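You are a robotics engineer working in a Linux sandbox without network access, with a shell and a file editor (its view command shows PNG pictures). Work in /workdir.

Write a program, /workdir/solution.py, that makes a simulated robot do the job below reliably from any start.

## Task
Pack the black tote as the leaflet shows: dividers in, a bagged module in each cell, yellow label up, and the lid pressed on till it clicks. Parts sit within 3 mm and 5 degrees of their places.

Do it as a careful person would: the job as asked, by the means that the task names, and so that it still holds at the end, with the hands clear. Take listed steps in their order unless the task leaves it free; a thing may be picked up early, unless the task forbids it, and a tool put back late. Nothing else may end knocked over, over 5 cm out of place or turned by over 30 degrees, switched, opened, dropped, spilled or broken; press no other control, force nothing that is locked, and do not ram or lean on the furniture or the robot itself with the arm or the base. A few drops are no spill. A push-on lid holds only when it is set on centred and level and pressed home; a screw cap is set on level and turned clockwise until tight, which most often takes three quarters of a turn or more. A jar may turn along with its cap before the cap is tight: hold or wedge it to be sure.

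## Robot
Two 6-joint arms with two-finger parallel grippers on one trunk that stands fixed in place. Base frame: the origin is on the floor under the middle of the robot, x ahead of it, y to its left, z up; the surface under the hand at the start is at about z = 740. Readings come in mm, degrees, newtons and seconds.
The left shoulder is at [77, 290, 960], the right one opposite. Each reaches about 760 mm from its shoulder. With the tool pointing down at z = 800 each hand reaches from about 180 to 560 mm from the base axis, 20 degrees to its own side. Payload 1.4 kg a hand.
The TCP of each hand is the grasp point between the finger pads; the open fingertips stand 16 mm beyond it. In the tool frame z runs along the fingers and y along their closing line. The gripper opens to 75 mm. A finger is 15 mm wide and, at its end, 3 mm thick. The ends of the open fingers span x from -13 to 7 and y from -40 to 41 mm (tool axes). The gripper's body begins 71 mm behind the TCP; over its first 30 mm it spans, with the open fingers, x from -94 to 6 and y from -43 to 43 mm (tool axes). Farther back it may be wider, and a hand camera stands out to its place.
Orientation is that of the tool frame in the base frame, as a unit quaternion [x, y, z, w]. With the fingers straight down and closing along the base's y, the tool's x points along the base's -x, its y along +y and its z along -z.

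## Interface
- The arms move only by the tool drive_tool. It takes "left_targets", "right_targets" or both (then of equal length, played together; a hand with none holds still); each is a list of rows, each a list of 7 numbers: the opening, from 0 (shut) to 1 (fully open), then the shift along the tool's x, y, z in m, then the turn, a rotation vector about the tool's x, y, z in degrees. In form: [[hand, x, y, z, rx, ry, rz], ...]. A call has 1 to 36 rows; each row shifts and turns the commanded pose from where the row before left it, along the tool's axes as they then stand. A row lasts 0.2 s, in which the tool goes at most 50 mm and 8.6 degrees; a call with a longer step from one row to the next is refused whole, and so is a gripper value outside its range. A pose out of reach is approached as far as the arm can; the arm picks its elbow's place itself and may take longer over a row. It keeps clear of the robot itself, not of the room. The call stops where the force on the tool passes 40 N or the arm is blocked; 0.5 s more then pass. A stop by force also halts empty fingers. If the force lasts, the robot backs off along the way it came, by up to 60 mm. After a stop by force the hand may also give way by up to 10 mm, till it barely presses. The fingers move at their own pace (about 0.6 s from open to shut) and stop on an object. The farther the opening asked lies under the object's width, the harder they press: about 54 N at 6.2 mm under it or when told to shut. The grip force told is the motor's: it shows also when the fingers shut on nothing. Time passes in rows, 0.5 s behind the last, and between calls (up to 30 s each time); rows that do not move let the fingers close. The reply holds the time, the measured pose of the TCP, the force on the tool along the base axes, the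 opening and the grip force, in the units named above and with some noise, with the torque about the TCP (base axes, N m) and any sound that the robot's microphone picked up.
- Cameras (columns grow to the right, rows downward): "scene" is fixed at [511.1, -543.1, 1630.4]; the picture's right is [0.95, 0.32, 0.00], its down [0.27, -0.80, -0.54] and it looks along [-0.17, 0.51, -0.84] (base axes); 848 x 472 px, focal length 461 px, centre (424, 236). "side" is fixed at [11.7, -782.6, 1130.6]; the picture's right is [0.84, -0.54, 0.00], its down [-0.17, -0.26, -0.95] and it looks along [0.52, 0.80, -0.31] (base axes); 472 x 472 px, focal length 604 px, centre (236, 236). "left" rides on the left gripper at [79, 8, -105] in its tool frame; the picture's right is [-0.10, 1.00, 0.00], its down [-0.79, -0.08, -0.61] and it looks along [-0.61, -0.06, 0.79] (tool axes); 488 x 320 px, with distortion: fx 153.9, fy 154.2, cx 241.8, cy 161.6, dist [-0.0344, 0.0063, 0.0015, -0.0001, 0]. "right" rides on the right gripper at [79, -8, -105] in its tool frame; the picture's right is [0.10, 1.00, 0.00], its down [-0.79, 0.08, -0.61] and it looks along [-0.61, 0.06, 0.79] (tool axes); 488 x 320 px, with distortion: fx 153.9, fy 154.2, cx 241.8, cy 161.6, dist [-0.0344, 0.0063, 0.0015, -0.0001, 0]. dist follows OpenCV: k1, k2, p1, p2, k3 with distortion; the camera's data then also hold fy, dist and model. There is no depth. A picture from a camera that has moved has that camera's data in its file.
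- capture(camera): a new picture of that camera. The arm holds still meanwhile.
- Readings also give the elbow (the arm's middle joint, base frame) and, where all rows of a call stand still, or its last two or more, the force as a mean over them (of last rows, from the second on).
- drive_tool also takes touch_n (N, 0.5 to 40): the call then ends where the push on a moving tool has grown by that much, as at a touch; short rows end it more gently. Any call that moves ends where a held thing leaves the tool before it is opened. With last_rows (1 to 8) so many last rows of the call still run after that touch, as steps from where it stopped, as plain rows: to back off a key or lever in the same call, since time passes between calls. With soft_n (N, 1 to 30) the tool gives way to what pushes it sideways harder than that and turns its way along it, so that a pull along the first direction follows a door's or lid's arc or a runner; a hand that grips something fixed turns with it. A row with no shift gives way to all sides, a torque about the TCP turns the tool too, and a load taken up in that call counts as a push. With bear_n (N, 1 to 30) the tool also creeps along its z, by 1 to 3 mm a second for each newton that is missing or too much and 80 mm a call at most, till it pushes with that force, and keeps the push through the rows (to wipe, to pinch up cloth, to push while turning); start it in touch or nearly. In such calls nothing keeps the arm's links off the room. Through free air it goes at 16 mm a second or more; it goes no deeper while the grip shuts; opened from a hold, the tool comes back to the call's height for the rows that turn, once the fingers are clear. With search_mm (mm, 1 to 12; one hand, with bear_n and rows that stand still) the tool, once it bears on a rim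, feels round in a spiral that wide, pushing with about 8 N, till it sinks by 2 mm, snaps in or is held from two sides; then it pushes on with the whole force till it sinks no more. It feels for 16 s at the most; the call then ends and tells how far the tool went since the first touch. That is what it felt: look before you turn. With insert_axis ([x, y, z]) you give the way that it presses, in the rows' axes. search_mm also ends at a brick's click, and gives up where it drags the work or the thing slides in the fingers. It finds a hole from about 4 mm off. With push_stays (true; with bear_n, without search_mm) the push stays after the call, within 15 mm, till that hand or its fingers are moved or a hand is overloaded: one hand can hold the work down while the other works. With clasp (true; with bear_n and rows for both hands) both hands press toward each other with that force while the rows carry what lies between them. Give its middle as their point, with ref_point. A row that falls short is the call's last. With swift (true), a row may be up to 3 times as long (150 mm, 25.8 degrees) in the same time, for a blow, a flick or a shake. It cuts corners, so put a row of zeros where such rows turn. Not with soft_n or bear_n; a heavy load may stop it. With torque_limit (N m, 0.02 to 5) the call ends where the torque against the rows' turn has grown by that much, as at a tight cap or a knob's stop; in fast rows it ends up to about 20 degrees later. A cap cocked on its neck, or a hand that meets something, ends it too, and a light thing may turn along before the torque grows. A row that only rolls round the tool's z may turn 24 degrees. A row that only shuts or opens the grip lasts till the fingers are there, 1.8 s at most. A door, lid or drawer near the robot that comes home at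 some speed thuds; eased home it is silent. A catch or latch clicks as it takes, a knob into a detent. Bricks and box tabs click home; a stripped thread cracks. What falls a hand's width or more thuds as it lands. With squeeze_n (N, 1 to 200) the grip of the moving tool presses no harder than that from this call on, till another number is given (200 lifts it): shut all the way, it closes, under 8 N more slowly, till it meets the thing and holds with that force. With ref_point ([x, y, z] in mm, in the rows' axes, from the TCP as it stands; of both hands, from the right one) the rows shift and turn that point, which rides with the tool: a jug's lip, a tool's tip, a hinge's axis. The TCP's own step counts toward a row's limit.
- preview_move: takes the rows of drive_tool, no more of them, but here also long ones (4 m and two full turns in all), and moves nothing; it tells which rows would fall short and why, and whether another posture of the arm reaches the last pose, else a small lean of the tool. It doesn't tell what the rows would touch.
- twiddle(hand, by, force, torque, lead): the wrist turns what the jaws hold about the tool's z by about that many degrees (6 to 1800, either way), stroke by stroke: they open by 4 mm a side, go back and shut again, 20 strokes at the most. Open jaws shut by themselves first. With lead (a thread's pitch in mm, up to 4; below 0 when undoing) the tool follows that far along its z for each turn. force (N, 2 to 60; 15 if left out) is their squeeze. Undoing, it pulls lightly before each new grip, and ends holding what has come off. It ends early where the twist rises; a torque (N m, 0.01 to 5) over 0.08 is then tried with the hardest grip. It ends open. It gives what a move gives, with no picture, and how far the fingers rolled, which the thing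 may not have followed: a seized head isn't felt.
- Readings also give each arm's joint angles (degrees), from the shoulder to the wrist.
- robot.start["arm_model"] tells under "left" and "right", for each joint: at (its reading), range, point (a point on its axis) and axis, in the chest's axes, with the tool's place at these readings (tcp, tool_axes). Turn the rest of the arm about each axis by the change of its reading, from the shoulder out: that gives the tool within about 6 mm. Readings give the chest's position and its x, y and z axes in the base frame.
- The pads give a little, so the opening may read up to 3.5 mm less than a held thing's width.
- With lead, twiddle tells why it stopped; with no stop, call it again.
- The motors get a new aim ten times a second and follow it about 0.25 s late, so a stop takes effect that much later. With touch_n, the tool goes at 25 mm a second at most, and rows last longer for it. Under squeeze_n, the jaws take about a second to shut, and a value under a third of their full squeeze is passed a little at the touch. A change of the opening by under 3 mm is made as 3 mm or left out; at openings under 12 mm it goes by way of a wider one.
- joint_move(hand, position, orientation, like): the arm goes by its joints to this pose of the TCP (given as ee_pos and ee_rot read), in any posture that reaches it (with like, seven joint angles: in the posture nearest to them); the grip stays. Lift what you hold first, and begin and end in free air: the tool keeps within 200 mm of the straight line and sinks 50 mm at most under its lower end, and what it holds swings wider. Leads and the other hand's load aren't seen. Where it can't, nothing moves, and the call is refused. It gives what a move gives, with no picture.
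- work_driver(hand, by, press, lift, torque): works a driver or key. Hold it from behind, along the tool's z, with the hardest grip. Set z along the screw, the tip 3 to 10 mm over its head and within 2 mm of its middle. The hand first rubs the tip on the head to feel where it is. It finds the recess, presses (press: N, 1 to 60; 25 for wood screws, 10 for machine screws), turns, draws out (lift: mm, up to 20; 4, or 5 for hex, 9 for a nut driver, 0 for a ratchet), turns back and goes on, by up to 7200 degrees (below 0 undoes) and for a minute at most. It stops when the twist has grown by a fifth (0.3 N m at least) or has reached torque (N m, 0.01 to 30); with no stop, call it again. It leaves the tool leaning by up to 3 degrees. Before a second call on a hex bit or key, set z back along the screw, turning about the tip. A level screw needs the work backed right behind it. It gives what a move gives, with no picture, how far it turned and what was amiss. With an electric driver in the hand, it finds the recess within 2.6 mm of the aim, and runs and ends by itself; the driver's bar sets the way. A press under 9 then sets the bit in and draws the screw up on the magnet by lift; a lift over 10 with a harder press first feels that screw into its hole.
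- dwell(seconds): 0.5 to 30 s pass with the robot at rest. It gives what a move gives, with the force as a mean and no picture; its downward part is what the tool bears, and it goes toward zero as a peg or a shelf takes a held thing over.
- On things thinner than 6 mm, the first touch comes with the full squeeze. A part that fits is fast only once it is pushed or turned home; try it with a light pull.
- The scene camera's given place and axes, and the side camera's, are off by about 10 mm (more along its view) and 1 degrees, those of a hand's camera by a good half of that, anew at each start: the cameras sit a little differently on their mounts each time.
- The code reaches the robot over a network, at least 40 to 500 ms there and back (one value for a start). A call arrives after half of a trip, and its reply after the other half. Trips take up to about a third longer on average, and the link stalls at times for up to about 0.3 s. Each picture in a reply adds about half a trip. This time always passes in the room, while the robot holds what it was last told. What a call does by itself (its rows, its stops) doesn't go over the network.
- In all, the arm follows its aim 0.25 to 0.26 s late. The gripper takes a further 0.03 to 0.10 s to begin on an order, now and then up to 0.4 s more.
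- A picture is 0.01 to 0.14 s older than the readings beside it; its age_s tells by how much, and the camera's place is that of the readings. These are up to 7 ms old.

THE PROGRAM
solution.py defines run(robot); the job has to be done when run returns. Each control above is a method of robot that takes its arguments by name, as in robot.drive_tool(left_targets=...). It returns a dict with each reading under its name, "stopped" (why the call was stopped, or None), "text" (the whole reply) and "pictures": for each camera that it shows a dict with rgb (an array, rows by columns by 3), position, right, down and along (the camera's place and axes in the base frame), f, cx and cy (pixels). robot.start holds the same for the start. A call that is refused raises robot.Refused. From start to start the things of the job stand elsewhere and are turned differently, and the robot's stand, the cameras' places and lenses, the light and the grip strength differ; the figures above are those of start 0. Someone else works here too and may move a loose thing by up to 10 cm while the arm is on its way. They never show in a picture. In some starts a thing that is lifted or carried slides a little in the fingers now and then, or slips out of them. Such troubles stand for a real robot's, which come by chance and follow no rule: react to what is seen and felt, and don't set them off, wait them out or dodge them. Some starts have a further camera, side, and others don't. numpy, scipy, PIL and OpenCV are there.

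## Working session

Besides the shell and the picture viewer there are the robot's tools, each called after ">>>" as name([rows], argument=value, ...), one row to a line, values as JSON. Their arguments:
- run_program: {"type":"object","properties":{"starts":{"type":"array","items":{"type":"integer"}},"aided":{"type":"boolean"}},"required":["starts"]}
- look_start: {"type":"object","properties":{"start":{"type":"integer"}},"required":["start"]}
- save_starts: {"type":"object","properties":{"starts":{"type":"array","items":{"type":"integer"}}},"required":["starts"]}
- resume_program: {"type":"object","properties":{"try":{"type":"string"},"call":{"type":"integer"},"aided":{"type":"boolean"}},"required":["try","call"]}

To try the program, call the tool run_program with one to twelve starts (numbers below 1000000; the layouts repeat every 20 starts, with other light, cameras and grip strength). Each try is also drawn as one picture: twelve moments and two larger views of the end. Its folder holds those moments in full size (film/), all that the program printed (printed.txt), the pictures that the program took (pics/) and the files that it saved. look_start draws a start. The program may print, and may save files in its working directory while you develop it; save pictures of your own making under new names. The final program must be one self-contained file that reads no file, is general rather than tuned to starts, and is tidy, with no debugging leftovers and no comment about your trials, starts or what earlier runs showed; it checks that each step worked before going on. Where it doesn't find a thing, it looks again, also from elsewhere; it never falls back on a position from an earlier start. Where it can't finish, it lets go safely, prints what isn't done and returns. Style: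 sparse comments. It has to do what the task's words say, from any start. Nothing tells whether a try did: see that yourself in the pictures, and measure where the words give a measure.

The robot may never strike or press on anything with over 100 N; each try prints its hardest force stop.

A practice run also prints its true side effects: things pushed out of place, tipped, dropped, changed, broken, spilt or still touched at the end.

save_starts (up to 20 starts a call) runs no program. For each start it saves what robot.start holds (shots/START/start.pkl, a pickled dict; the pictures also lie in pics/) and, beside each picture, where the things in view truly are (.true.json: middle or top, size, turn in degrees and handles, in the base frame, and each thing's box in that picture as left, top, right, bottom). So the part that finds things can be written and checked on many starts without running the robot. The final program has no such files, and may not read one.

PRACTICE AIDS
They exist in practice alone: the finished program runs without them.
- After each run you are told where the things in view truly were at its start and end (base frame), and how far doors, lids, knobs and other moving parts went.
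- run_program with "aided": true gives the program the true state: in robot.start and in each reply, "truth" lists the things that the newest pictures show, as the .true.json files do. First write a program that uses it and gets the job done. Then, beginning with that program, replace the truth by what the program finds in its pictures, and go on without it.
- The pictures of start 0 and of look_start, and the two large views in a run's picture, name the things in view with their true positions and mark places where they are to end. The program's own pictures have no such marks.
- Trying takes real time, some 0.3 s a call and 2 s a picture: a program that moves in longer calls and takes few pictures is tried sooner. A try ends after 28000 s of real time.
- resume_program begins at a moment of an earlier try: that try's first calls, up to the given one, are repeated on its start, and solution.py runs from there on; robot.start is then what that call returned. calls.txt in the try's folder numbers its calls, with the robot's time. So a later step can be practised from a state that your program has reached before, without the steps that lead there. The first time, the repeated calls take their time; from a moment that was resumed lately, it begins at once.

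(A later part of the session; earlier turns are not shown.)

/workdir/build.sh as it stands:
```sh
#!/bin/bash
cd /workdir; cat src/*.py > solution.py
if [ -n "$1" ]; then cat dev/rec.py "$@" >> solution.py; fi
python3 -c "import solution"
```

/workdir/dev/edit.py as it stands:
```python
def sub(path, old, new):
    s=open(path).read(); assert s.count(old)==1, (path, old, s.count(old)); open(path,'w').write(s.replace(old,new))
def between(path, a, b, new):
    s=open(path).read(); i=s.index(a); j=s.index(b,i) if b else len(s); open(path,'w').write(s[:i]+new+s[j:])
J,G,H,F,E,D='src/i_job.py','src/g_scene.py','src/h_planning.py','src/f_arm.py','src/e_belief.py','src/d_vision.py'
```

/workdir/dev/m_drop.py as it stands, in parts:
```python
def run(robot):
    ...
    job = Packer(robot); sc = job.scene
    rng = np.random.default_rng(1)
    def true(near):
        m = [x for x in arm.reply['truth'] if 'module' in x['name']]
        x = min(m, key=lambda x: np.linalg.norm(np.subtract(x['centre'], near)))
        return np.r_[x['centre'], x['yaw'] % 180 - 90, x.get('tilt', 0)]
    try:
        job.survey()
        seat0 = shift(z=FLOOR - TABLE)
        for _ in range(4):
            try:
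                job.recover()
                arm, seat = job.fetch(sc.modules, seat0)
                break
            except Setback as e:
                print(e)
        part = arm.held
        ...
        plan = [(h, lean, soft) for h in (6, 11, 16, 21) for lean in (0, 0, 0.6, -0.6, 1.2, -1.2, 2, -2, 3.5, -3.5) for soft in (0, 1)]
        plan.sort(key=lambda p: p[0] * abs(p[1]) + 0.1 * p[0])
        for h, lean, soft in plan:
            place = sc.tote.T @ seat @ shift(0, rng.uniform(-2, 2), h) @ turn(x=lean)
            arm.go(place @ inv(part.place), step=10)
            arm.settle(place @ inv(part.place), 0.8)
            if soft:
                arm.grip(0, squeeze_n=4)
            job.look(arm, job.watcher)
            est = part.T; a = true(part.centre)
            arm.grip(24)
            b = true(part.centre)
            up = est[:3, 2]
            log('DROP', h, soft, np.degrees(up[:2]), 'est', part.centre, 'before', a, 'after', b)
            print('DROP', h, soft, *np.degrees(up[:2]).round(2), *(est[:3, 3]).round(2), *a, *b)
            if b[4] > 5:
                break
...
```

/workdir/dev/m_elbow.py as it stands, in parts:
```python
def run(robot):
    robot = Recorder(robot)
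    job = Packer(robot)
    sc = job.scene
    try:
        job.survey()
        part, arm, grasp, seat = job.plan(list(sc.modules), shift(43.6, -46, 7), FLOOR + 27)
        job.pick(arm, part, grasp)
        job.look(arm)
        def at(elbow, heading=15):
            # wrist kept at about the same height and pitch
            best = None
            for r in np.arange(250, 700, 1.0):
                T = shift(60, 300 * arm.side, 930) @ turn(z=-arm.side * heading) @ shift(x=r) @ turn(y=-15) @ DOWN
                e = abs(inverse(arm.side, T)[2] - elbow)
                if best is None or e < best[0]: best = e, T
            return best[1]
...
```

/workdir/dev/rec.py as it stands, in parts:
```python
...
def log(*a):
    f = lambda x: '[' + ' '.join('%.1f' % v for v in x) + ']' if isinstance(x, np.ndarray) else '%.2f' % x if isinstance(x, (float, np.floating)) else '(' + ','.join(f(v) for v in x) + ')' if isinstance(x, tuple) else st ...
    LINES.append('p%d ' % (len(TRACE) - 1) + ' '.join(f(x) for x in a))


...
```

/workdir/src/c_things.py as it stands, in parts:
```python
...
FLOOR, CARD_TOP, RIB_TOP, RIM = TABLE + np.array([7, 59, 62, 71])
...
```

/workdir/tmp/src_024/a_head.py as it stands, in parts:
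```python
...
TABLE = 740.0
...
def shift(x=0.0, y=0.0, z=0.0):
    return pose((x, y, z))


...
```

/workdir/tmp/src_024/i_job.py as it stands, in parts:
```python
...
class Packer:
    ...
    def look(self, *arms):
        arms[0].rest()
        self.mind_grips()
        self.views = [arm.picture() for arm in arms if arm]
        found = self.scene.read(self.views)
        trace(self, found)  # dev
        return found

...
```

```bash
cd /workdir && grep -v "cen\|low" runs/027_start42/log.txt | cut -c1-220 | sed -n 6,60p; python3 - <<'E'
import pickle, numpy as np
L=pickle.load(open('/workdir/runs/027_start42/log.pkl','rb'))
for n,(c,r) in list(enumerate(L))[60:125]:
    if 'right_ee_pos' not in r: continue
    m=[x for x in r['truth'] if 'module' in x['name'] and x['centre'][1]>-100]
    rows=np.array(c[1].get('right_targets',[[0]*7]))
    print(n,c[0][:5],r['t'],len(rows),round(rows[0,0]*75),r['right_ee_pos'],r['right_finger_gap'],r['right_finger_force'],[(x['centre'],x['yaw'],x['tilt']) for x in m])
E
```

```text
p2 search lid 0.70 1.00 [323.3 91.0 755.2]
p2 align [3.6 3.2 0.7] [0.0 0.0 0.0] 0.82 114
p3 search bag holder 0.88 0.99 [382.9 -264.6 774.0]
p3 align [4.1 3.2 1.0] [0.0 0.0 0.0] 0.80 195
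p4 search divider holder 0.88 1.00 [386.4 327.2 770.6]
p4 plan module 0.74 (right,[0.0 0.0 63.3],[0.0 -28.0 0.0])
p4 align [5.3 3.7 1.3] [0.0 0.0 0.0] 0.84 366
p5 at part (81,83) [467.6 -219.5 745.0]
p6 at part (85,88) [467.7 -219.7 745.0]
p6 gripped 20.20 37.50 [-1.1 -0.5 -0.6] [-0.7 0.6 -1.1 0.1 -0.1 0.1]
p8 held (144,146) (193,202) off [-2.4 -2.1 80.8 -0.3 0.4 0.3]
p10 DROP 6 0 [0.0 0.0] est [481.8 31.4 782.0] before [479.0 30.0 781.0 0.0 0.0] after [481.0 32.0 776.0 2.0 0.0]
p12 DROP 6 1 [0.1 -0.3] est [480.3 30.8 784.1] before [478.0 30.0 783.0 1.0 1.0] after [479.0 28.0 776.0 -2.0 0.0]
p14 DROP 6 0 [0.1 -0.1] est [483.9 28.4 780.2] before [482.0 29.0 781.0 0.0 0.0] after [484.0 30.0 776.0 1.0 3.0]
p16 DROP 6 1 [-0.0 0.1] est [481.8 31.9 785.0] before [479.0 30.0 784.0 0.0 0.0] after [480.0 31.0 776.0 0.0 0.0]
p18 DROP 11 0 [-0.1 -0.2] est [483.9 30.2 789.3] before [481.0 29.0 787.0 0.0 0.0] after [484.0 23.0 776.0 5.0 0.0]
p20 DROP 11 1 [-0.2 -0.4] est [484.4 27.1 792.6] before [480.0 26.0 788.0 -1.0 0.0] after [480.0 27.0 776.0 -4.0 0.0]
p22 DROP 11 0 [-0.1 -0.4] est [482.5 28.2 788.9] before [480.0 28.0 788.0 0.0 0.0] after [480.0 32.0 776.0 1.0 0.0]
p24 DROP 11 1 [-0.0 -0.3] est [483.6 29.0 788.0] before [481.0 29.0 786.0 0.0 1.0] after [485.0 28.0 776.0 0.0 3.0]
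p26 DROP 16 0 [0.2 -0.1] est [482.7 31.0 791.7] before [480.0 31.0 791.0 0.0 0.0] after [480.0 28.0 776.0 0.0 0.0]
p28 DROP 16 1 [0.2 -0.0] est [484.9 30.8 789.2] before [481.0 30.0 788.0 0.0 1.0] after [483.0 27.0 776.0 -3.0 0.0]
p30 DROP 16 0 [-0.3 -0.3] est [483.1 29.2 793.5] before [480.0 29.0 793.0 -1.0 0.0] after [481.0 29.0 776.0 -10.0 0.0]
p32 DROP 16 1 [0.0 -0.1] est [483.5 28.6 794.6] before [480.0 28.0 793.0 0.0 0.0] after [480.0 27.0 776.0 -1.0 0.0]
p34 DROP 21 0 [-0.3 -0.1] est [484.4 28.9 798.4] before [482.0 28.0 798.0 -1.0 0.0] after [480.0 41.0 776.0 5.0 0.0]
p36 DROP 21 1 [-0.3 -0.2] est [481.7 30.2 797.5] before [479.0 30.0 797.0 -1.0 0.0] after [479.0 30.0 776.0 -1.0 0.0]
p38 DROP 21 0 [-0.0 -0.2] est [485.5 30.4 798.1] before [482.0 31.0 797.0 0.0 0.0] after [497.0 29.0 757.0 -5.0 90.0]
60 drive 99.0 2 0 [479.2, 32.2, 865.3] 20.2 37.2 [([481.0, 30.0, 831.0], -90.0, 0)]
61 drive 99.9 2 0 [477.7, 31.9, 858.4] 20.2 37.5 [([479.0, 30.0, 824.0], -90.0, 1)]
62 drive 100.9 2 0 [479.0, 33.7, 856.2] 20.2 37.6 [([481.0, 32.0, 822.0], -90.0, 0)]
63 drive 101.8 2 0 [479.0, 32.9, 848.1] 20.2 37.8 [([480.0, 31.0, 814.0], -90.0, 0)]
64 drive 102.8 2 0 [479.1, 32.2, 842.9] 20.2 37.6 [([480.0, 31.0, 809.0], -90.0, 0)]
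65 drive 103.6 1 0 [478.5, 31.4, 839.8] 20.2 37.5 [([479.0, 30.0, 805.0], -90.0, 0)]
66 drive 104.7 3 0 [478.8, 32.0, 818.2] 20.2 37.5 [([480.0, 31.0, 784.0], -90.0, 0)]
67 drive 105.5 1 0 [477.9, 32.5, 815.9] 20.2 38.0 [([479.0, 30.0, 782.0], -90.0, 0)]
68 drive 106.2 1 0 [478.6, 32.0, 816.1] 20.2 38.0 [([479.0, 31.0, 782.0], -90.0, 0)]
69 drive 107.0 1 0 [478.6, 31.2, 815.2] 20.2 37.7 [([479.0, 30.0, 781.0], -90.0, 0)]
70 dwell 108.0 1 0 [478.6, 31.2, 815.3] 20.2 37.7 [([479.0, 30.0, 781.0], -90.0, 0)]
73 drive 112.6 2 24 [478.5, 31.5, 815.3] 24.1 0.0 [([481.0, 32.0, 776.0], -88.0, 0)]
74 drive 113.8 2 36 [478.5, 31.6, 815.3] 36.2 0.1 [([481.0, 32.0, 776.0], -88.0, 0)]
75 drive 114.5 1 36 [479.2, 33.6, 808.7] 36.2 0.1 [([481.0, 32.0, 776.0], -88.0, 0)]
76 drive 115.3 1 36 [479.2, 33.9, 809.2] 36.2 0.1 [([481.0, 32.0, 776.0], -88.0, 0)]
77 drive 116.0 1 36 [481.1, 35.2, 809.5] 36.2 0.1 [([481.0, 32.0, 776.0], -88.0, 0)]
78 drive 116.8 1 36 [481.1, 35.2, 809.5] 36.2 0.2 [([481.0, 32.0, 776.0], -88.0, 0)]
79 drive 117.6 1 36 [479.5, 34.7, 809.6] 36.2 0.1 [([481.0, 32.0, 776.0], -88.0, 0)]
80 drive 119.1 2 0 [479.8, 34.6, 809.6] 20.3 39.6 [([482.0, 32.0, 776.0], -89.0, 1)]
81 drive 119.9 1 0 [475.4, 30.8, 810.1] 20.3 39.1 [([476.0, 29.0, 776.0], -89.0, 1)]
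82 drive 120.6 1 0 [474.2, 30.4, 810.0] 20.3 38.3 [([476.0, 28.0, 776.0], -89.0, 1)]
83 drive 121.4 1 0 [475.4, 30.7, 811.9] 20.3 38.9 [([476.0, 29.0, 778.0], -89.0, 1)]
84 drive 122.1 1 0 [477.4, 31.1, 814.8] 20.3 38.4 [([478.0, 30.0, 781.0], -89.0, 1)]
85 drive 122.9 1 0 [477.2, 30.1, 816.1] 20.3 39.2 [([477.0, 30.0, 782.0], -89.0, 1)]
86 drive 123.8 2 0 [477.7, 30.5, 816.4] 20.7 7.2 [([478.0, 30.0, 783.0], -89.0, 1)]
87 dwell 124.9 1 0 [477.7, 30.5, 816.4] 20.7 6.5 [([478.0, 30.0, 783.0], -89.0, 1)]
90 drive 129.7 2 24 [477.7, 30.1, 817.1] 23.8 0.0 [([479.0, 28.0, 776.0], -92.0, 0)]
91 drive 130.9 2 36 [477.5, 30.2, 817.2] 35.6 0.0 [([479.0, 28.0, 776.0], -92.0, 0)]
92 drive 131.6 1 36 [480.6, 30.9, 817.2] 35.6 0.0 [([479.0, 28.0, 776.0], -92.0, 0)]
93 drive 132.4 1 36 [480.8, 30.5, 816.7] 35.6 0.0 [([479.0, 28.0, 776.0], -92.0, 0)]
94 drive 133.1 1 36 [478.2, 28.9, 810.5] 35.6 0.0 [([479.0, 28.0, 776.0], -92.0, 0)]
95 drive 133.9 1 36 [478.5, 28.9, 810.5] 35.6 0.0 [([479.0, 28.0, 776.0], -92.0, 0)]
96 drive 135.4 2 0 [478.6, 28.8, 810.3] 20.2 35.9 [([479.0, 28.0, 776.0], -90.0, 0)]
97 drive 136.2 1 0 [480.3, 30.3, 814.5] 20.2 36.4 [([482.0, 28.0, 780.0], -90.0, 0)]
98 drive 137.0 1 0 [481.8, 29.7, 814.8] 20.2 36.1 [([482.0, 29.0, 781.0], -90.0, 0)]
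99 drive 137.7 1 0 [481.9, 29.8, 815.6] 20.2 36.0 [([483.0, 29.0, 781.0], -90.0, 0)]
100 drive 138.5 1 0 [482.1, 29.7, 816.0] 20.2 36.4 [([483.0, 29.0, 781.0], -90.0, 0)]
101 drive 139.2 1 0 [482.0, 29.8, 815.8] 20.2 36.5 [([483.0, 29.0, 781.0], -90.0, 0)]
102 drive 140.0 1 0 [481.3, 30.6, 816.2] 20.2 36.0 [([482.0, 29.0, 781.0], -90.0, 0)]
103 dwell 141.0 1 0 [481.5, 29.9, 815.9] 20.2 36.0 [([482.0, 29.0, 781.0], -90.0, 0)]
106 drive 145.5 2 24 [480.7, 28.9, 814.2] 24.1 0.0 [([484.0, 30.0, 776.0], -89.0, 3)]
107 drive 146.7 2 36 [480.9, 29.3, 814.4] 36.2 0.0 [([485.0, 30.0, 776.0], -89.0, 0)]
108 drive 147.4 1 36 [483.4, 30.0, 813.7] 36.2 0.0 [([485.0, 30.0, 776.0], -89.0, 0)]
109 drive 148.2 1 36 [483.8, 30.3, 813.2] 36.2 0.0 [([485.0, 30.0, 776.0], -89.0, 0)]
110 drive 148.9 1 36 [481.6, 30.8, 808.9] 36.2 0.1 [([485.0, 30.0, 776.0], -89.0, 0)]
111 drive 150.3 2 0 [483.0, 29.3, 809.5] 20.2 37.6 [([484.0, 29.0, 776.0], -90.0, 0)]
112 drive 151.0 1 0 [479.7, 27.5, 809.9] 20.2 36.8 [([481.0, 27.0, 776.0], -90.0, 0)]
113 drive 151.8 1 0 [477.2, 27.9, 810.8] 20.2 36.8 [([479.0, 26.0, 777.0], -90.0, 1)]
114 drive 152.5 1 0 [475.4, 30.4, 813.1] 20.2 37.1 [([478.0, 28.0, 779.0], -90.0, 0)]
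115 drive 153.3 1 0 [474.9, 30.5, 813.1] 20.2 36.8 [([477.0, 29.0, 779.0], -90.0, 0)]
116 drive 154.1 1 0 [476.0, 31.7, 815.4] 20.2 36.5 [([478.0, 30.0, 782.0], -90.0, 0)]
117 drive 155.0 2 0 [476.8, 32.0, 817.4] 20.7 8.4 [([479.0, 30.0, 784.0], -90.0, 0)]
118 dwell 156.1 1 0 [476.8, 32.0, 817.5] 20.7 7.7 [([479.0, 30.0, 784.0], -90.0, 0)]
121 drive 160.8 2 24 [477.0, 32.5, 817.8] 23.8 0.0 [([480.0, 31.0, 776.0], -90.0, 0)]
122 drive 161.9 2 36 [477.7, 32.6, 818.0] 35.6 0.0 [([480.0, 31.0, 776.0], -90.0, 0)]
123 drive 162.7 1 36 [479.5, 34.8, 816.1] 35.6 0.0 [([480.0, 31.0, 776.0], -90.0, 0)]
124 drive 163.4 1 36 [480.9, 35.9, 816.2] 35.6 0.0 [([480.0, 31.0, 776.0], -90.0, 0)]
```

```bash
cd /workdir && PYTHONPATH=dev python3 - <<'E'
from edit import *
sub('dev/m_drop.py',"seat0 = shift(z=FLOOR - TABLE)","seat0 = shift(-43.8, 15.5, FLOOR - TABLE)")
sub('dev/m_drop.py',"job.look(arm, job.watcher)","job.look(arm)")
E
./build.sh dev/m_drop.py
```

```text
(no output)
```

>>> run_program(starts=[42], aided=true)

```text
start 42: the program ran to its end; ended at 96 s after 60 calls; force stops 0; side effects: none; picture: runs/028_start42/film.png
truly, at the start (base frame, mm): short divider middle [327.0, 318.0, 772.0], turned -82.0 degrees; long divider middle [366.0, 323.0, 772.0], turned -82.0 degrees; long divider middle [401.0, 328.0, 772.0], turned -82.0 degrees; long divider middle [437.0, 333.0, 772.0], turned -82.0 degrees; bagged module middle [305.0, -207.0, 774.0], turned -94.0 degrees; bagged module middle [358.0, -211.0, 774.0], turned -94.0 degrees; bagged module middle [412.0, -215.0, 774.0], turned -94.0 degrees; bagged module middle [466.0, -219.0, 774.0], turned -94.0 degrees; bagged module middle [297.0, -311.0, 774.0], turned -94.0 degrees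; bagged module middle [351.0, -315.0, 774.0], turned -94.0 degrees; bagged module middle [405.0, -319.0, 774.0], turned -94.0 degrees; bagged module middle [459.0, -323.0, 774.0], turned -94.0 degrees; blue lid middle [319.0, 90.0, 758.0], turned 89.0 degrees; divider holder middle [382.0, 326.0, 751.0], turned -82.0 degrees; black tote middle [480.0, 30.0, 777.0], turned -90.0 degrees; bag holder middle [382.0, -265.0, 747.0], turned -94.0 degrees
truly, at the end (base frame, mm): short divider middle [327.0, 318.0, 772.0], turned -82.0 degrees; long divider middle [366.0, 323.0, 772.0], turned -82.0 degrees; long divider middle [401.0, 328.0, 772.0], turned -82.0 degrees; long divider middle [437.0, 333.0, 772.0], turned -82.0 degrees; bagged module middle [305.0, -207.0, 774.0], turned -94.0 degrees; bagged module middle [358.0, -211.0, 774.0], turned -94.0 degrees; bagged module middle [412.0, -215.0, 774.0], turned -94.0 degrees; bagged module middle [506.0, -9.0, 757.0], turned -85.0 degrees; bagged module middle [297.0, -311.0, 774.0], turned -94.0 degrees; bagged module middle [351.0, -315.0, 774.0], turned -94.0 degrees; bagged module middle [405.0, -319.0, 774.0], turned -94.0 degrees; bagged module middle [459.0, -323.0, 774.0], turned -94.0 degrees; blue lid middle [319.0, 90.0, 758.0], turned 89.0 degrees; black tote middle [480.0, 30.0, 777.0], turned -90.0 degrees; tote leaflet middle [700.0, 25.0, 873.0], turned -102.0 degrees; divider holder middle [382.0, 326.0, 751.0], turned -82.0 degrees
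Setback('the module slipped out')
```

```bash
cd /workdir && grep -v "^  " runs/028_start42/log.txt | cut -c1-220 | sed -n 8,60p; python3 - <<'E'
import pickle, numpy as np
L=pickle.load(open('/workdir/runs/028_start42/log.pkl','rb'))
for n,(c,r) in list(enumerate(L))[44:]:
    if 'right_ee_pos' not in r: continue
    m=[x for x in r['truth'] if 'module' in x['name'] and (x['centre'][1]>-100 or x['centre'][2]>780)]
    rows=np.array(c[1].get('right_targets',[[0]*7]))
    print(n,c[0][:5],r['t'],len(rows),round(rows[0,0]*75),r['right_ee_pos'],r['right_finger_gap'],r['right_finger_force'],[(x['centre'],x['yaw'],x['tilt']) for x in m])
E
```

```text
p3 search bag holder 0.90 0.98 [382.0 -264.2 774.0]
p3 align [4.1 3.2 1.0] [0.0 0.0 0.0] 0.82 194
p4 search divider holder 0.87 1.00 [386.5 327.0 770.6]
p4 plan module 0.36 (right,[0.0 0.0 63.3],[0.0 -20.0 0.0])
p4 align [5.1 3.6 1.5] [-0.7 0.0 0.0] 0.85 377
p5 at part (77,78) [466.9 -219.4 745.0]
p6 at part (83,86) [466.9 -219.7 745.0]
p6 gripped 20.20 38.20 [-1.1 -0.1 -0.1] [-0.9 -0.0 -1.9 0.2 0.0 0.1]
p8 held (146,147) (139,162) off [-4.3 -4.7 79.5 -0.2 0.5 -0.3]
p8   low [-3.8 -0.3 68.5 0.4 0.7 -0.4] [2.7 1.3 -0.8] -4.65
p8   low [-3.1 0.6 62.9 0.3 0.6 -0.2] [2.0 2.0 -0.7] -3.77
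p8   low [-1.1 0.3 57.2 -0.0 0.3 -0.1] [-4.1 -1.9 -0.3] -2.83
p8    TEXT 60 stopped in row 2 (right hand): the held thing left the tool; the commanded pose is now the measured one
p8 Traceback (most recent call last):
<run_path>.Setback: the module slipped out

45 drive 78.2 3 42 [467.1, -218.7, 811.7] 42.3 0.0 []
46 drive 79.0 1 42 [465.8, -218.2, 809.9] 42.3 0.1 []
47 drive 79.8 1 42 [464.0, -217.3, 806.8] 42.3 0.1 []
48 drive 80.5 1 42 [464.3, -218.3, 807.0] 42.3 0.0 []
49 drive 81.3 1 42 [465.3, -219.3, 806.3] 42.3 0.0 []
50 drive 82.0 1 42 [465.4, -218.9, 806.7] 42.3 0.0 []
51 drive 83.6 2 0 [465.3, -220.7, 805.6] 20.2 38.2 []
52 drive 85.3 6 0 [463.1, -222.4, 883.6] 20.0 37.1 [([464.0, -221.0, 851.0], -94.0, 0)]
53 drive 87.9 10 0 [466.9, -16.4, 890.0] 20.0 37.4 [([469.0, -18.0, 856.0], -90.0, 0)]
54 dwell 88.9 1 0 [466.9, -16.4, 890.0] 20.0 37.5 [([469.0, -18.0, 856.0], -90.0, 0)]
57 drive 92.4 2 0 [463.3, -15.6, 879.0] 20.0 37.1 [([465.0, -18.0, 844.0], -90.0, 1)]
58 drive 93.4 2 0 [462.3, -15.0, 873.4] 20.0 37.6 [([464.0, -17.0, 839.0], -90.0, 1)]
59 drive 94.3 2 0 [462.2, -13.3, 867.7] 20.0 37.6 [([464.0, -15.0, 833.0], -90.0, 0)]
60 drive 95.9 2 0 [463.1, -12.7, 864.0] 0.0 18.1 [([506.0, -9.0, 757.0], -85.0, 90)]
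```

>>> run_program(starts=[62], aided=true)

```text
start 62: the program ran to its end; ended at 1356 s after 1344 calls; force stops 0; side effects: none; picture: runs/029_start62/film.png
truly, at the start (base frame, mm): short divider middle [327.0, 318.0, 772.0], turned -82.0 degrees; long divider middle [366.0, 323.0, 772.0], turned -82.0 degrees; long divider middle [401.0, 328.0, 772.0], turned -82.0 degrees; long divider middle [437.0, 333.0, 772.0], turned -82.0 degrees; bagged module middle [305.0, -207.0, 774.0], turned -94.0 degrees; bagged module middle [358.0, -211.0, 774.0], turned -94.0 degrees; bagged module middle [412.0, -215.0, 774.0], turned -94.0 degrees; bagged module middle [466.0, -219.0, 774.0], turned -94.0 degrees; bagged module middle [297.0, -311.0, 774.0], turned -94.0 degrees; bagged module middle [351.0, -315.0, 774.0], turned -94.0 degrees; bagged module middle [405.0, -319.0, 774.0], turned -94.0 degrees; bagged module middle [459.0, -323.0, 774.0], turned -94.0 degrees; blue lid middle [319.0, 90.0, 758.0], turned 89.0 degrees; black tote middle [480.0, 30.0, 777.0], turned -90.0 degrees; bag holder middle [382.0, -265.0, 747.0], turned -94.0 degrees; divider holder middle [382.0, 326.0, 751.0], turned -82.0 degrees
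truly, at the end (base frame, mm): short divider middle [327.0, 318.0, 772.0], turned -82.0 degrees; long divider middle [366.0, 323.0, 772.0], turned -82.0 degrees; long divider middle [401.0, 328.0, 772.0], turned -82.0 degrees; long divider middle [437.0, 333.0, 772.0], turned -82.0 degrees; bagged module middle [305.0, -207.0, 774.0], turned -94.0 degrees; bagged module middle [358.0, -211.0, 774.0], turned -94.0 degrees; bagged module middle [412.0, -215.0, 774.0], turned -94.0 degrees; bagged module middle [465.0, -2.0, 776.0], turned -90.0 degrees; bagged module middle [297.0, -311.0, 774.0], turned -94.0 degrees; bagged module middle [351.0, -315.0, 774.0], turned -94.0 degrees; bagged module middle [405.0, -319.0, 774.0], turned -94.0 degrees; bagged module middle [459.0, -323.0, 774.0], turned -94.0 degrees; blue lid middle [319.0, 90.0, 758.0], turned 89.0 degrees; black tote middle [479.0, 29.0, 777.0], turned -90.0 degrees; bag holder middle [382.0, -265.0, 747.0], turned -94.0 degrees; tote leaflet middle [700.0, 25.0, 873.0], turned -102.0 degrees
.0 1.0 466.0 -9.0 776.0 -2.0 0.0
DROP 16 0 1.37 -0.13 466.04 -14.17 762.33 465.0 -11.0 790.0 1.0 1.0 462.0 -10.0 776.0 0.0 0.0
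DROP 16 1 1.06 -0.48 470.22 -12.45 761.32 468.0 -8.0 789.0 0.0 1.0 466.0 -3.0 776.0 -7.0 0.0
DROP 16 0 -1.63 -0.05 471.31 -13.61 764.6 467.0 -7.0 786.0 0.0 2.0 472.0 -10.0 776.0 7.0 1.0
DROP 16 1 -1.35 0.23 466.96 -14.77 763.99 463.0 -8.0 792.0 0.0 1.0 467.0 -13.0 776.0 8.0 0.0
DROP 6 0 4.59 -0.22 466.28 -13.07 748.03 465.0 -8.0 777.0 0.0 5.0 464.0 -8.0 776.0 -1.0 2.0
DROP 6 1 3.67 -0.21 466.98 -13.61 748.27 465.0 -8.0 776.0 0.0 3.0 464.0 -8.0 776.0 -2.0 0.0
DROP 6 0 -4.48 0.49 467.14 -16.61 749.24 462.0 -12.0 778.0 0.0 4.0 463.0 -12.0 776.0 1.0 0.0
DROP 6 1 -1.33 -0.29 460.32 -14.7 748.02 456.0 -11.0 776.0 1.0 2.0 455.0 -12.0 776.0 -1.0 0.0
DROP 11 0 1.89 -0.51 469.26 -12.36 751.33 466.0 -12.0 779.0 1.0 2.0 466.0 -11.0 776.0 1.0 0.0
DROP 11 1 2.24 -0.35 465.35 -13.35 755.81 462.0 -14.0 785.0 0.0 2.0 459.0 -15.0 776.0 -6.0 0.0
DROP 11 0 -1.51 -0.23 466.74 -14.25 754.56 461.0 -16.0 783.0 -1.0 1.0 461.0 -14.0 776.0 1.0 0.0
DROP 11 1 -1.96 -0.2 471.2 -14.13 756.62 465.0 -15.0 785.0 -1.0 1.0 464.0 -13.0 776.0 -1.0 0.0
DROP 21 0 1.12 0.01 467.64 -14.87 767.81 463.0 -14.0 796.0 -1.0 1.0 461.0 -17.0 776.0 -10.0 0.0
DROP 21 1 0.92 0.01 469.17 -14.49 768.11 465.0 -12.0 796.0 1.0 1.0 464.0 -13.0 776.0 3.0 0.0
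DROP 21 0 -1.1 -0.06 467.05 -14.2 766.77 461.0 -11.0 795.0 0.0 1.0 466.0 -15.0 776.0 8.0 0.0
DROP 21 1 -1.02 -0.38 468.15 -13.11 765.91 461.0 -12.0 794.0 -1.0 1.0 463.0 -11.0 776.0 3.0 0.0
DROP 16 0 1.78 -0.15 469.04 -14.04 762.89 465.0 -11.0 791.0 0.0 2.0 461.0 -16.0 776.0 -7.0 0.0
DROP 16 1 2.09 -0.08 470.4 -13.89 762.15 467.0 -9.0 790.0 -1.0 3.0 465.0 -10.0 776.0 -5.0 0.0
DROP 16 0 -1.72 -0.46 466.8 -12.91 760.86 463.0 -6.0 789.0 1.0 2.0 465.0 -8.0 776.0 3.0 0.0
DROP 16 1 -2.06 -0.07 466.93 -14.14 763.61 462.0 -6.0 791.0 -1.0 2.0 464.0 -9.0 776.0 7.0 0.0
DROP 11 0 3.59 -0.35 468.33 -12.72 756.67 466.0 -4.0 785.0 0.0 4.0 465.0 -4.0 776.0 -3.0 0.0
DROP 11 1 3.89 -0.5 468.66 -12.38 754.8 467.0 -4.0 783.0 1.0 4.0 467.0 -4.0 776.0 0.0 0.0
DROP 11 0 -3.7 -0.27 470.53 -14.66 756.23 464.0 -6.0 785.0 -1.0 3.0 464.0 -7.0 776.0 2.0 0.0
DROP 11 1 -3.52 -0.35 468.07 -14.42 758.23 463.0 -5.0 786.0 0.0 3.0 460.0 -4.0 776.0 2.0 1.0
DROP 21 0 1.96 -0.25 468.33 -14.74 767.68 465.0 -5.0 796.0 0.0 3.0 467.0 -10.0 776.0 0.0 0.0
DROP 21 1 2.03 0.08 467.04 -13.79 768.09 464.0 -5.0 796.0 0.0 2.0 457.0 -10.0 776.0 -18.0 0.0
Setback('the module slipped out')
```

```bash
cd /workdir; python3 - <<'E'
import numpy as np
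np.set_printoptions(precision=1,suppress=True,linewidth=200)
R=np.array([[float(x) for x in l.split()[1:]] for l in open('/workdir/runs/029_start62/printed.txt') if l.startswith('DROP')])
for r in R: print(r[0:2],'lean',r[2:4],'h',r[9]-776,'d',r[12:14]-r[7:9],'yaw',r[15]-r[10],'tilt',r[11],r[16])
E
```

```text
[6. 0.] lean [-0.4  0.2] h 7.0 d [-1. -1.] yaw 1.0 tilt 1.0 0.0
[6. 1.] lean [-0.3 -0. ] h 0.0 d [-1.  0.] yaw 0.0 tilt 1.0 0.0
[6. 0.] lean [0.5 0.1] h 0.0 d [0. 0.] yaw 0.0 tilt 1.0 0.0
[6. 1.] lean [-0.8  0.2] h 0.0 d [1. 0.] yaw 0.0 tilt 1.0 0.0
[11.  0.] lean [ 2.5 -0.7] h 1.0 d [0. 0.] yaw -3.0 tilt 3.0 0.0
[11.  1.] lean [ 0.7 -0.7] h 5.0 d [-1.  1.] yaw -1.0 tilt 1.0 0.0
[11.  0.] lean [ 0.4 -0.6] h 7.0 d [0. 0.] yaw -1.0 tilt 1.0 1.0
[11.  1.] lean [ 0.6 -0.5] h 7.0 d [-1.  2.] yaw -2.0 tilt 1.0 0.0
[16.  0.] lean [ 0.3 -0.2] h 12.0 d [-2.  5.] yaw -5.0 tilt 1.0 0.0
[16.  1.] lean [0. 0.] h 13.0 d [0. 5.] yaw -4.0 tilt 0.0 0.0
[16.  0.] lean [-0.1 -0.2] h 15.0 d [-2.  6.] yaw 2.0 tilt 0.0 0.0
[16.  1.] lean [0.1 0.1] h 14.0 d [-1.  4.] yaw -5.0 tilt 0.0 0.0
[21.  0.] lean [-0.  -0.1] h 7.0 d [ 0. -2.] yaw 0.0 tilt 0.0 0.0
[21.  1.] lean [-0.5  0.3] h 22.0 d [-1. -4.] yaw 1.0 tilt 1.0 0.0
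[21.  0.] lean [0.3 0.1] h 20.0 d [0. 2.] yaw 0.0 tilt 1.0 0.0
[21.  1.] lean [-0.1  0.2] h 21.0 d [-1. -5.] yaw 1.0 tilt 0.0 0.0
[6. 0.] lean [ 1.8 -0.3] h 0.0 d [-1.  0.] yaw 0.0 tilt 2.0 0.0
[6. 1.] lean [ 0.9 -0.1] h 0.0 d [0. 0.] yaw 0.0 tilt 0.0 0.0
[6. 0.] lean [-0.9  0. ] h 0.0 d [0. 0.] yaw 0.0 tilt 1.0 0.0
[6. 1.] lean [-1.2  0.1] h 0.0 d [1. 0.] yaw 0.0 tilt 2.0 0.0
[11.  0.] lean [ 2.1 -0.6] h 2.0 d [-1.  0.] yaw 0.0 tilt 2.0 2.0
[11.  1.] lean [ 0.6 -0.7] h 5.0 d [-1.  1.] yaw -2.0 tilt 1.0 0.0
[11.  0.] lean [-0.1 -0.5] h 7.0 d [0. 0.] yaw -2.0 tilt 1.0 0.0
[11.  1.] lean [-0.5 -0.1] h 9.0 d [1. 3.] yaw 5.0 tilt 0.0 0.0
[6. 0.] lean [ 1.7 -0.3] h 0.0 d [-1.  0.] yaw 0.0 tilt 2.0 0.0
[6. 1.] lean [ 1.1 -0. ] h 0.0 d [0. 0.] yaw 0.0 tilt 1.0 0.0
[6. 0.] lean [-3.6  0.1] h 0.0 d [0. 0.] yaw 2.0 tilt 3.0 0.0
[6. 1.] lean [-0.  -0.2] h 0.0 d [0. 0.] yaw 0.0 tilt 0.0 0.0
[16.  0.] lean [ 1.6 -0.7] h 10.0 d [ 0. -1.] yaw -2.0 tilt 2.0 0.0
[16.  1.] lean [ 0.3 -0. ] h 15.0 d [ 2. -1.] yaw 0.0 tilt 0.0 0.0
[16.  0.] lean [-0.4 -0.3] h 15.0 d [ 2. -5.] yaw -2.0 tilt 0.0 0.0
[16.  1.] lean [-0.6  0.1] h 15.0 d [ 3. -3.] yaw 5.0 tilt 1.0 0.0
[6. 0.] lean [3.6 0. ] h 1.0 d [-2.  0.] yaw -1.0 tilt 4.0 0.0
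[6. 1.] lean [ 2.4 -0.4] h 0.0 d [0. 1.] yaw -2.0 tilt 2.0 0.0
[6. 0.] lean [-9.  1.] h 4.0 d [0. 0.] yaw 4.0 tilt 9.0 2.0
[6. 1.] lean [ 0.6 -0.2] h 0.0 d [-1. -1.] yaw -3.0 tilt 0.0 0.0
[11.  0.] lean [ 2.1 -0.5] h 0.0 d [0. 1.] yaw -2.0 tilt 2.0 0.0
[11.  1.] lean [0.9 0.1] h 9.0 d [-1.  0.] yaw -2.0 tilt 0.0 0.0
[11.  0.] lean [-0.4 -0.2] h 9.0 d [1. 1.] yaw 1.0 tilt 0.0 0.0
[11.  1.] lean [-0.6 -0.2] h 8.0 d [2. 6.] yaw 3.0 tilt 0.0 0.0
[21.  0.] lean [ 1.3 -0.3] h 18.0 d [-2.  8.] yaw -5.0 tilt 1.0 0.0
[21.  1.] lean [ 0.5 -0.1] h 19.0 d [3. 0.] yaw -1.0 tilt 1.0 0.0
[21.  0.] lean [-0.9  0. ] h 20.0 d [4. 3.] yaw 13.0 tilt 1.0 0.0
[21.  1.] lean [-0.6  0. ] h 19.0 d [-1.  4.] yaw -2.0 tilt 1.0 0.0
[16.  0.] lean [ 1.4 -0.1] h 14.0 d [-3.  1.] yaw -1.0 tilt 1.0 0.0
[16.  1.] lean [ 1.1 -0.5] h 13.0 d [-2.  5.] yaw -7.0 tilt 1.0 0.0
[16.  0.] lean [-1.6 -0.1] h 10.0 d [ 5. -3.] yaw 7.0 tilt 2.0 1.0
[16.  1.] lean [-1.4  0.2] h 16.0 d [ 4. -5.] yaw 8.0 tilt 1.0 0.0
[6. 0.] lean [ 4.6 -0.2] h 1.0 d [-1.  0.] yaw -1.0 tilt 5.0 2.0
[6. 1.] lean [ 3.7 -0.2] h 0.0 d [-1.  0.] yaw -2.0 tilt 3.0 0.0
[6. 0.] lean [-4.5  0.5] h 2.0 d [1. 0.] yaw 1.0 tilt 4.0 0.0
[6. 1.] lean [-1.3 -0.3] h 0.0 d [-1. -1.] yaw -2.0 tilt 2.0 0.0
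[11.  0.] lean [ 1.9 -0.5] h 3.0 d [0. 1.] yaw 0.0 tilt 2.0 0.0
[11.  1.] lean [ 2.2 -0.3] h 9.0 d [-3. -1.] yaw -6.0 tilt 2.0 0.0
[11.  0.] lean [-1.5 -0.2] h 7.0 d [0. 2.] yaw 2.0 tilt 1.0 0.0
[11.  1.] lean [-2.  -0.2] h 9.0 d [-1.  2.] yaw 0.0 tilt 1.0 0.0
[21.  0.] lean [1.1 0. ] h 20.0 d [-2. -3.] yaw -9.0 tilt 1.0 0.0
[21.  1.] lean [0.9 0. ] h 20.0 d [-1. -1.] yaw 2.0 tilt 1.0 0.0
[21.  0.] lean [-1.1 -0.1] h 19.0 d [ 5. -4.] yaw 8.0 tilt 1.0 0.0
[21.  1.] lean [-1.  -0.4] h 18.0 d [2. 1.] yaw 4.0 tilt 1.0 0.0
[16.  0.] lean [ 1.8 -0.1] h 15.0 d [-4. -5.] yaw -7.0 tilt 2.0 0.0
[16.  1.] lean [ 2.1 -0.1] h 14.0 d [-2. -1.] yaw -4.0 tilt 3.0 0.0
[16.  0.] lean [-1.7 -0.5] h 13.0 d [ 2. -2.] yaw 2.0 tilt 2.0 0.0
[16.  1.] lean [-2.1 -0.1] h 15.0 d [ 2. -3.] yaw 8.0 tilt 2.0 0.0
[11.  0.] lean [ 3.6 -0.3] h 9.0 d [-1.  0.] yaw -3.0 tilt 4.0 0.0
[11.  1.] lean [ 3.9 -0.5] h 7.0 d [0. 0.] yaw -1.0 tilt 4.0 0.0
[11.  0.] lean [-3.7 -0.3] h 9.0 d [ 0. -1.] yaw 3.0 tilt 3.0 0.0
[11.  1.] lean [-3.5 -0.3] h 10.0 d [-3.  1.] yaw 2.0 tilt 3.0 1.0
[21.  0.] lean [ 2.  -0.2] h 20.0 d [ 2. -5.] yaw 0.0 tilt 3.0 0.0
[21.  1.] lean [2.  0.1] h 20.0 d [-7. -5.] yaw -18.0 tilt 2.0 0.0
```

```bash
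cd /workdir && python3 dev/drops.py -v runs/024_* runs/020_* runs/019_* runs/018_* 2>&1 | grep "46.5" | cut -c1-170; ls runs
```

```text
start2 60 l [46.5 43.5] esterr [0.1 0.8] at release [-0.5 -0.5] h 21.0 tilt 0.0 drop [0. 1.] end [-0.5  0.5] end esterr [ 0.5 -0.2] (104, 111)
start2 102 r [-46.5  43.5] esterr [ 0.5 -0.2] at release [-0.5  0.5] h 20.0 tilt 0.0 drop [0. 0.] end [-0.5  0.5] end esterr [ 0.8 -0. ] (69, 80)
start2 118 r [ 46.5 -43.5] esterr [0.2 1.1] at release [-0.5 -1.5] h 22.0 tilt 0.0 drop [0. 0.] end [-0.5 -1.5] end esterr [0.2 1.1] (90, 92)
start2 158 r [-46.5 -43.5] esterr [0.7 1.1] at release [-0.5 -1.5] h 20.0 tilt 0.0 drop [0. 0.] end [-0.5 -1.5] end esterr [1.4 1.3] (51, 81)
start37 65 r [46.5 43.5] esterr [-0.6 -0.7] at release [-3.5  1.5] h 21.0 tilt 6.0 drop [3. 0.] end [-0.5  1.5] end esterr [ 2.5 -0.7] (48, 52)
start37 109 r [-46.5  43.5] esterr [-0. -0.] at release [ 1.5 -0.5] h 23.0 tilt 0.0 drop [0. 0.] end [ 1.5 -0.5] end esterr [ 0.2 -0.1] (90, 90)
start37 181 r [ 46.5 -43.5] esterr [0.5 0.9] at release [-3.5 -1.5] h 16.0 tilt 7.0 drop [3. 0.] end [-0.5 -1.5] end esterr [1.3 0.8] (80, 88)
start37 227 r [-46.5 -43.5] esterr [ 0.1 -1. ] at release [0.5 0.5] h 21.0 tilt 1.0 drop [ 0. -1.] end [ 0.5 -0.5] end esterr [ 1.6 -0. ] (17, 19)
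start48 67 l [46.5 43.5] esterr [0.7 0.5] at release [-0.5  0.5] h 22.0 tilt 1.0 drop [0. 0.] end [-0.5  0.5] end esterr [0.8 0.4] (76, 78)
start48 115 r [-46.5  43.5] esterr [-0.4 -0.4] at release [-1.5  1.5] h 19.0 tilt 1.0 drop [0. 0.] end [-1.5  1.5] end esterr [-0.7 -0.1] (51, 63)
start48 129 r [ 46.5 -43.5] esterr [0.9 1. ] at release [-1.5 -1.5] h 21.0 tilt 1.0 drop [-2.  0.] end [-3.5 -1.5] end esterr [0.9 1.1] (105, 122)
start48 169 r [-46.5 -43.5] esterr [0.5 0.2] at release [ 0.5 -0.5] h 24.0 tilt 1.0 drop [0. 0.] end [ 0.5 -0.5] end esterr [-0.2  0.2] (47, 56)
start6 55 l [46.5 43.5] esterr [0.4 0.4] at release [-0.5  0.5] h 23.0 tilt 1.0 drop [0. 0.] end [-0.5  0.5] end esterr [1.8 0.4] (48, 49)
start6 91 r [-46.5  43.5] esterr [-0.1 -1. ] at release [0.5 1.5] h 19.0 tilt 0.0 drop [ 0. -1.] end [0.5 0.5] end esterr [0.5 0.6] (68, 80)
start6 111 r [ 46.5 -43.5] esterr [-0.3  0.6] at release [-1.5 -0.5] h 19.0 tilt 0.0 drop [-1.  0.] end [-2.5 -0.5] end esterr [-0.2  0.2] (110, 124)
start6 151 r [-46.5 -43.5] esterr [-0.  -0.2] at release [ 1.5 -0.5] h 20.0 tilt 1.0 drop [0. 1.] end [1.5 0.5] end esterr [0.4 0.6] (66, 83)
start9 61 l [46.5 43.5] esterr [3.3 0.6] at release [-3.5 -0.5] h 20.0 tilt 5.0 drop [ 2. -1.] end [-1.5 -1.5] end esterr [0.1 0.2] (114, 119)
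start9 177 r [-46.5  43.5] esterr [ 0.6 -0.1] at release [-0.5  0.5] h 21.0 tilt 0.0 drop [0. 0.] end [-0.5  0.5] end esterr [0.3 0.4] (38, 39)
start9 189 r [ 46.5 -43.5] esterr [-0.2  0. ] at release [-0.5 -0.5] h 20.0 tilt 1.0 drop [-1.  0.] end [-1.5 -0.5] end esterr [2.2 0.1] (46, 47)
start9 233 r [-46.5 -43.5] esterr [-0.4  0. ] at release [ 1.5 -0.5] h 21.0 tilt 1.0 drop [2. 0.] end [ 3.5 -0.5] end esterr [ 0.6 -0.2] (57, 60)
start168 57 l [46.5 43.5] esterr [1.9 0.9] at release [-2.5 -0.5] h 20.0 tilt 0.0 drop [0. 0.] end [-2.5 -0.5] end esterr [ 1.5 -0.6] (75, 75)
start168 103 r [-46.5  43.5] esterr [0.4 0.3] at release [-0.5  0.5] h 18.0 tilt 0.0 drop [2. 1.] end [1.5 1.5] end esterr [-0.  -0.4] (54, 55)
start168 117 r [ 46.5 -43.5] esterr [-0.2  0.9] at release [-0.5 -1.5] h 16.0 tilt 1.0 drop [-2.  1.] end [-2.5 -0.5] end esterr [ 1.4 -0.6] (71, 91)
start17 63 r [46.5 43.5] esterr [-0.3 -0.4] at release [-1.5  0.5] h 18.0 tilt 7.0 drop [5. 0.] end [3.5 0.5] end esterr [ 2.4 -0.2] (42, 49)
start17 101 r [-46.5  43.5] esterr [ 0.6 -0.7] at release [0.5 1.5] h 18.0 tilt 2.0 drop [-2.  0.] end [-1.5  1.5] end esterr [ 0.1 -0.9] (74, 81)
start17 115 r [ 46.5 -43.5] esterr [ 2.8 -1.4] at release [-3.5  0.5] h 22.0 tilt 4.0 drop [3. 1.] end [-0.5  1.5] end esterr [ 1.4 -0.9] (36, 36)
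start17 163 r [-46.5 -43.5] esterr [-0.9 -0.4] at release [ 1.5 -0.5] h 19.0 tilt 3.0 drop [2. 1.] end [3.5 0.5] end esterr [ 0.2 -0.1] (27, 30)
start28 57 l [46.5 43.5] esterr [0.5 2.5] at release [-1.5 -2.5] h 15.0 tilt 1.0 drop [0. 0.] end [-1.5 -2.5] end esterr [1.  1.3] (73, 73)
start41 56 r [46.5 43.5] esterr [ 0.5 -0.1] at release [-1.5  0.5] h 19.0 tilt 1.0 drop [0. 1.] end [-1.5  1.5] end esterr [ 1.1 -0.1] (106, 121)
start26 57 l [46.5 43.5] esterr [-0.4 -0.6] at release [-0.5  1.5] h 31.0 tilt 1.0 drop [0. 0.] end [-0.5  1.5] end esterr [ 0.9 -1.8] (40, 54)
start26 103 r [-46.5  43.5] esterr [0.1 0.2] at release [ 1.5 -0.5] h 30.0 tilt 0.0 drop [0. 0.] end [ 1.5 -0.5] end esterr [0.3 0.9] (70, 89)
start26 119 r [ 46.5 -43.5] esterr [-0.6  0.2] at release [-0.5 -0.5] h 28.0 tilt 0.0 drop [0. 0.] end [-0.5 -0.5] end esterr [-0.7  1.8] (78, 99)
start26 165 r [-46.5 -43.5] esterr [-0.5  0.2] at release [ 0.5 -0.5] h 28.0 tilt 1.0 drop [0. 0.] end [ 0.5 -0.5] end esterr [-0.1  0.3] (72, 85)
start28 55 l [46.5 43.5] esterr [0.5 0.1] at release [-0.5  0.5] h 28.0 tilt 1.0 drop [0. 0.] end [-0.5  0.5] end esterr [ 0.1 -2. ] (57, 71)
start28 97 r [-46.5  43.5] esterr [-0.3 -1.7] at release [0.5 1.5] h 26.0 tilt 5.0 drop [-3.  3.] end [-2.5  4.5] end esterr [4.9 2.6] (22, 65)
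start28 113 r [ 46.5 -43.5] esterr [0.5 0.5] at release [-1.5 -0.5] h 26.0 tilt 1.0 drop [-2.  0.] end [-3.5 -0.5] end esterr [0.4 0.1] (103, 128)
start28 161 r [-46.5 -43.5] esterr [0.3 0.6] at release [ 0.5 -1.5] h 33.0 tilt 0.0 drop [0. 0.] end [ 0.5 -1.5] end esterr [0.1 0.7] (59, 69)
start29 63 l [46.5 43.5] esterr [0.5 0.3] at release [-0.5  0.5] h 31.0 tilt 1.0 drop [-1.  0.] end [-1.5  0.5] end esterr [ 0.2 -0.4] (85, 99)
start29 113 r [-46.5  43.5] esterr [0.4 0.2] at release [0.5 0.5] h 29.0 tilt 1.0 drop [0. 0.] end [0.5 0.5] end esterr [1.1 2.9] (43, 58)
start29 129 r [ 46.5 -43.5] esterr [ 0.5 -0.2] at release [-1.5 -0.5] h 28.0 tilt 0.0 drop [0. 0.] end [-1.5 -0.5] end esterr [ 2.5 -3.4] (32, 48)
start29 189 r [-46.5 -43.5] esterr [-0.   0.4] at release [ 0.5 -1.5] h 30.0 tilt 0.0 drop [0. 0.] end [ 0.5 -1.5] end esterr [0.6 0.2] (71, 78)
002_start0
003_start17
004_start1
005_start11
005_start27
005_start7
006_start12
006_start17
006_start19
006_start5
007_start7
008_start7
009_start7
010_start7
011_start0
011_start11
011_start16
011_start3
012_start0
013_start0
013_start1
013_start11
013_start17
014_start11
015_start21
015_start31
016_start104
016_start125
016_start146
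016_start168
016_start189
016_start210
016_start232
016_start254
016_start279
016_start41
016_start62
016_start83
017_start104
017_start17
017_start26
017_start34
018_start17
018_start26
018_start28
018_start29
019_start0
020_start168
020_start17
020_start28
020_start41
021_start0
021_start12
021_start26
021_start3
022_start300
022_start308
023_start10
023_start15
023_start29
023_start3
024_start14
024_start2
024_start37
024_start48
024_start6
024_start9
025_start2
026_start42
027_start42
028_start42
029_start62
```

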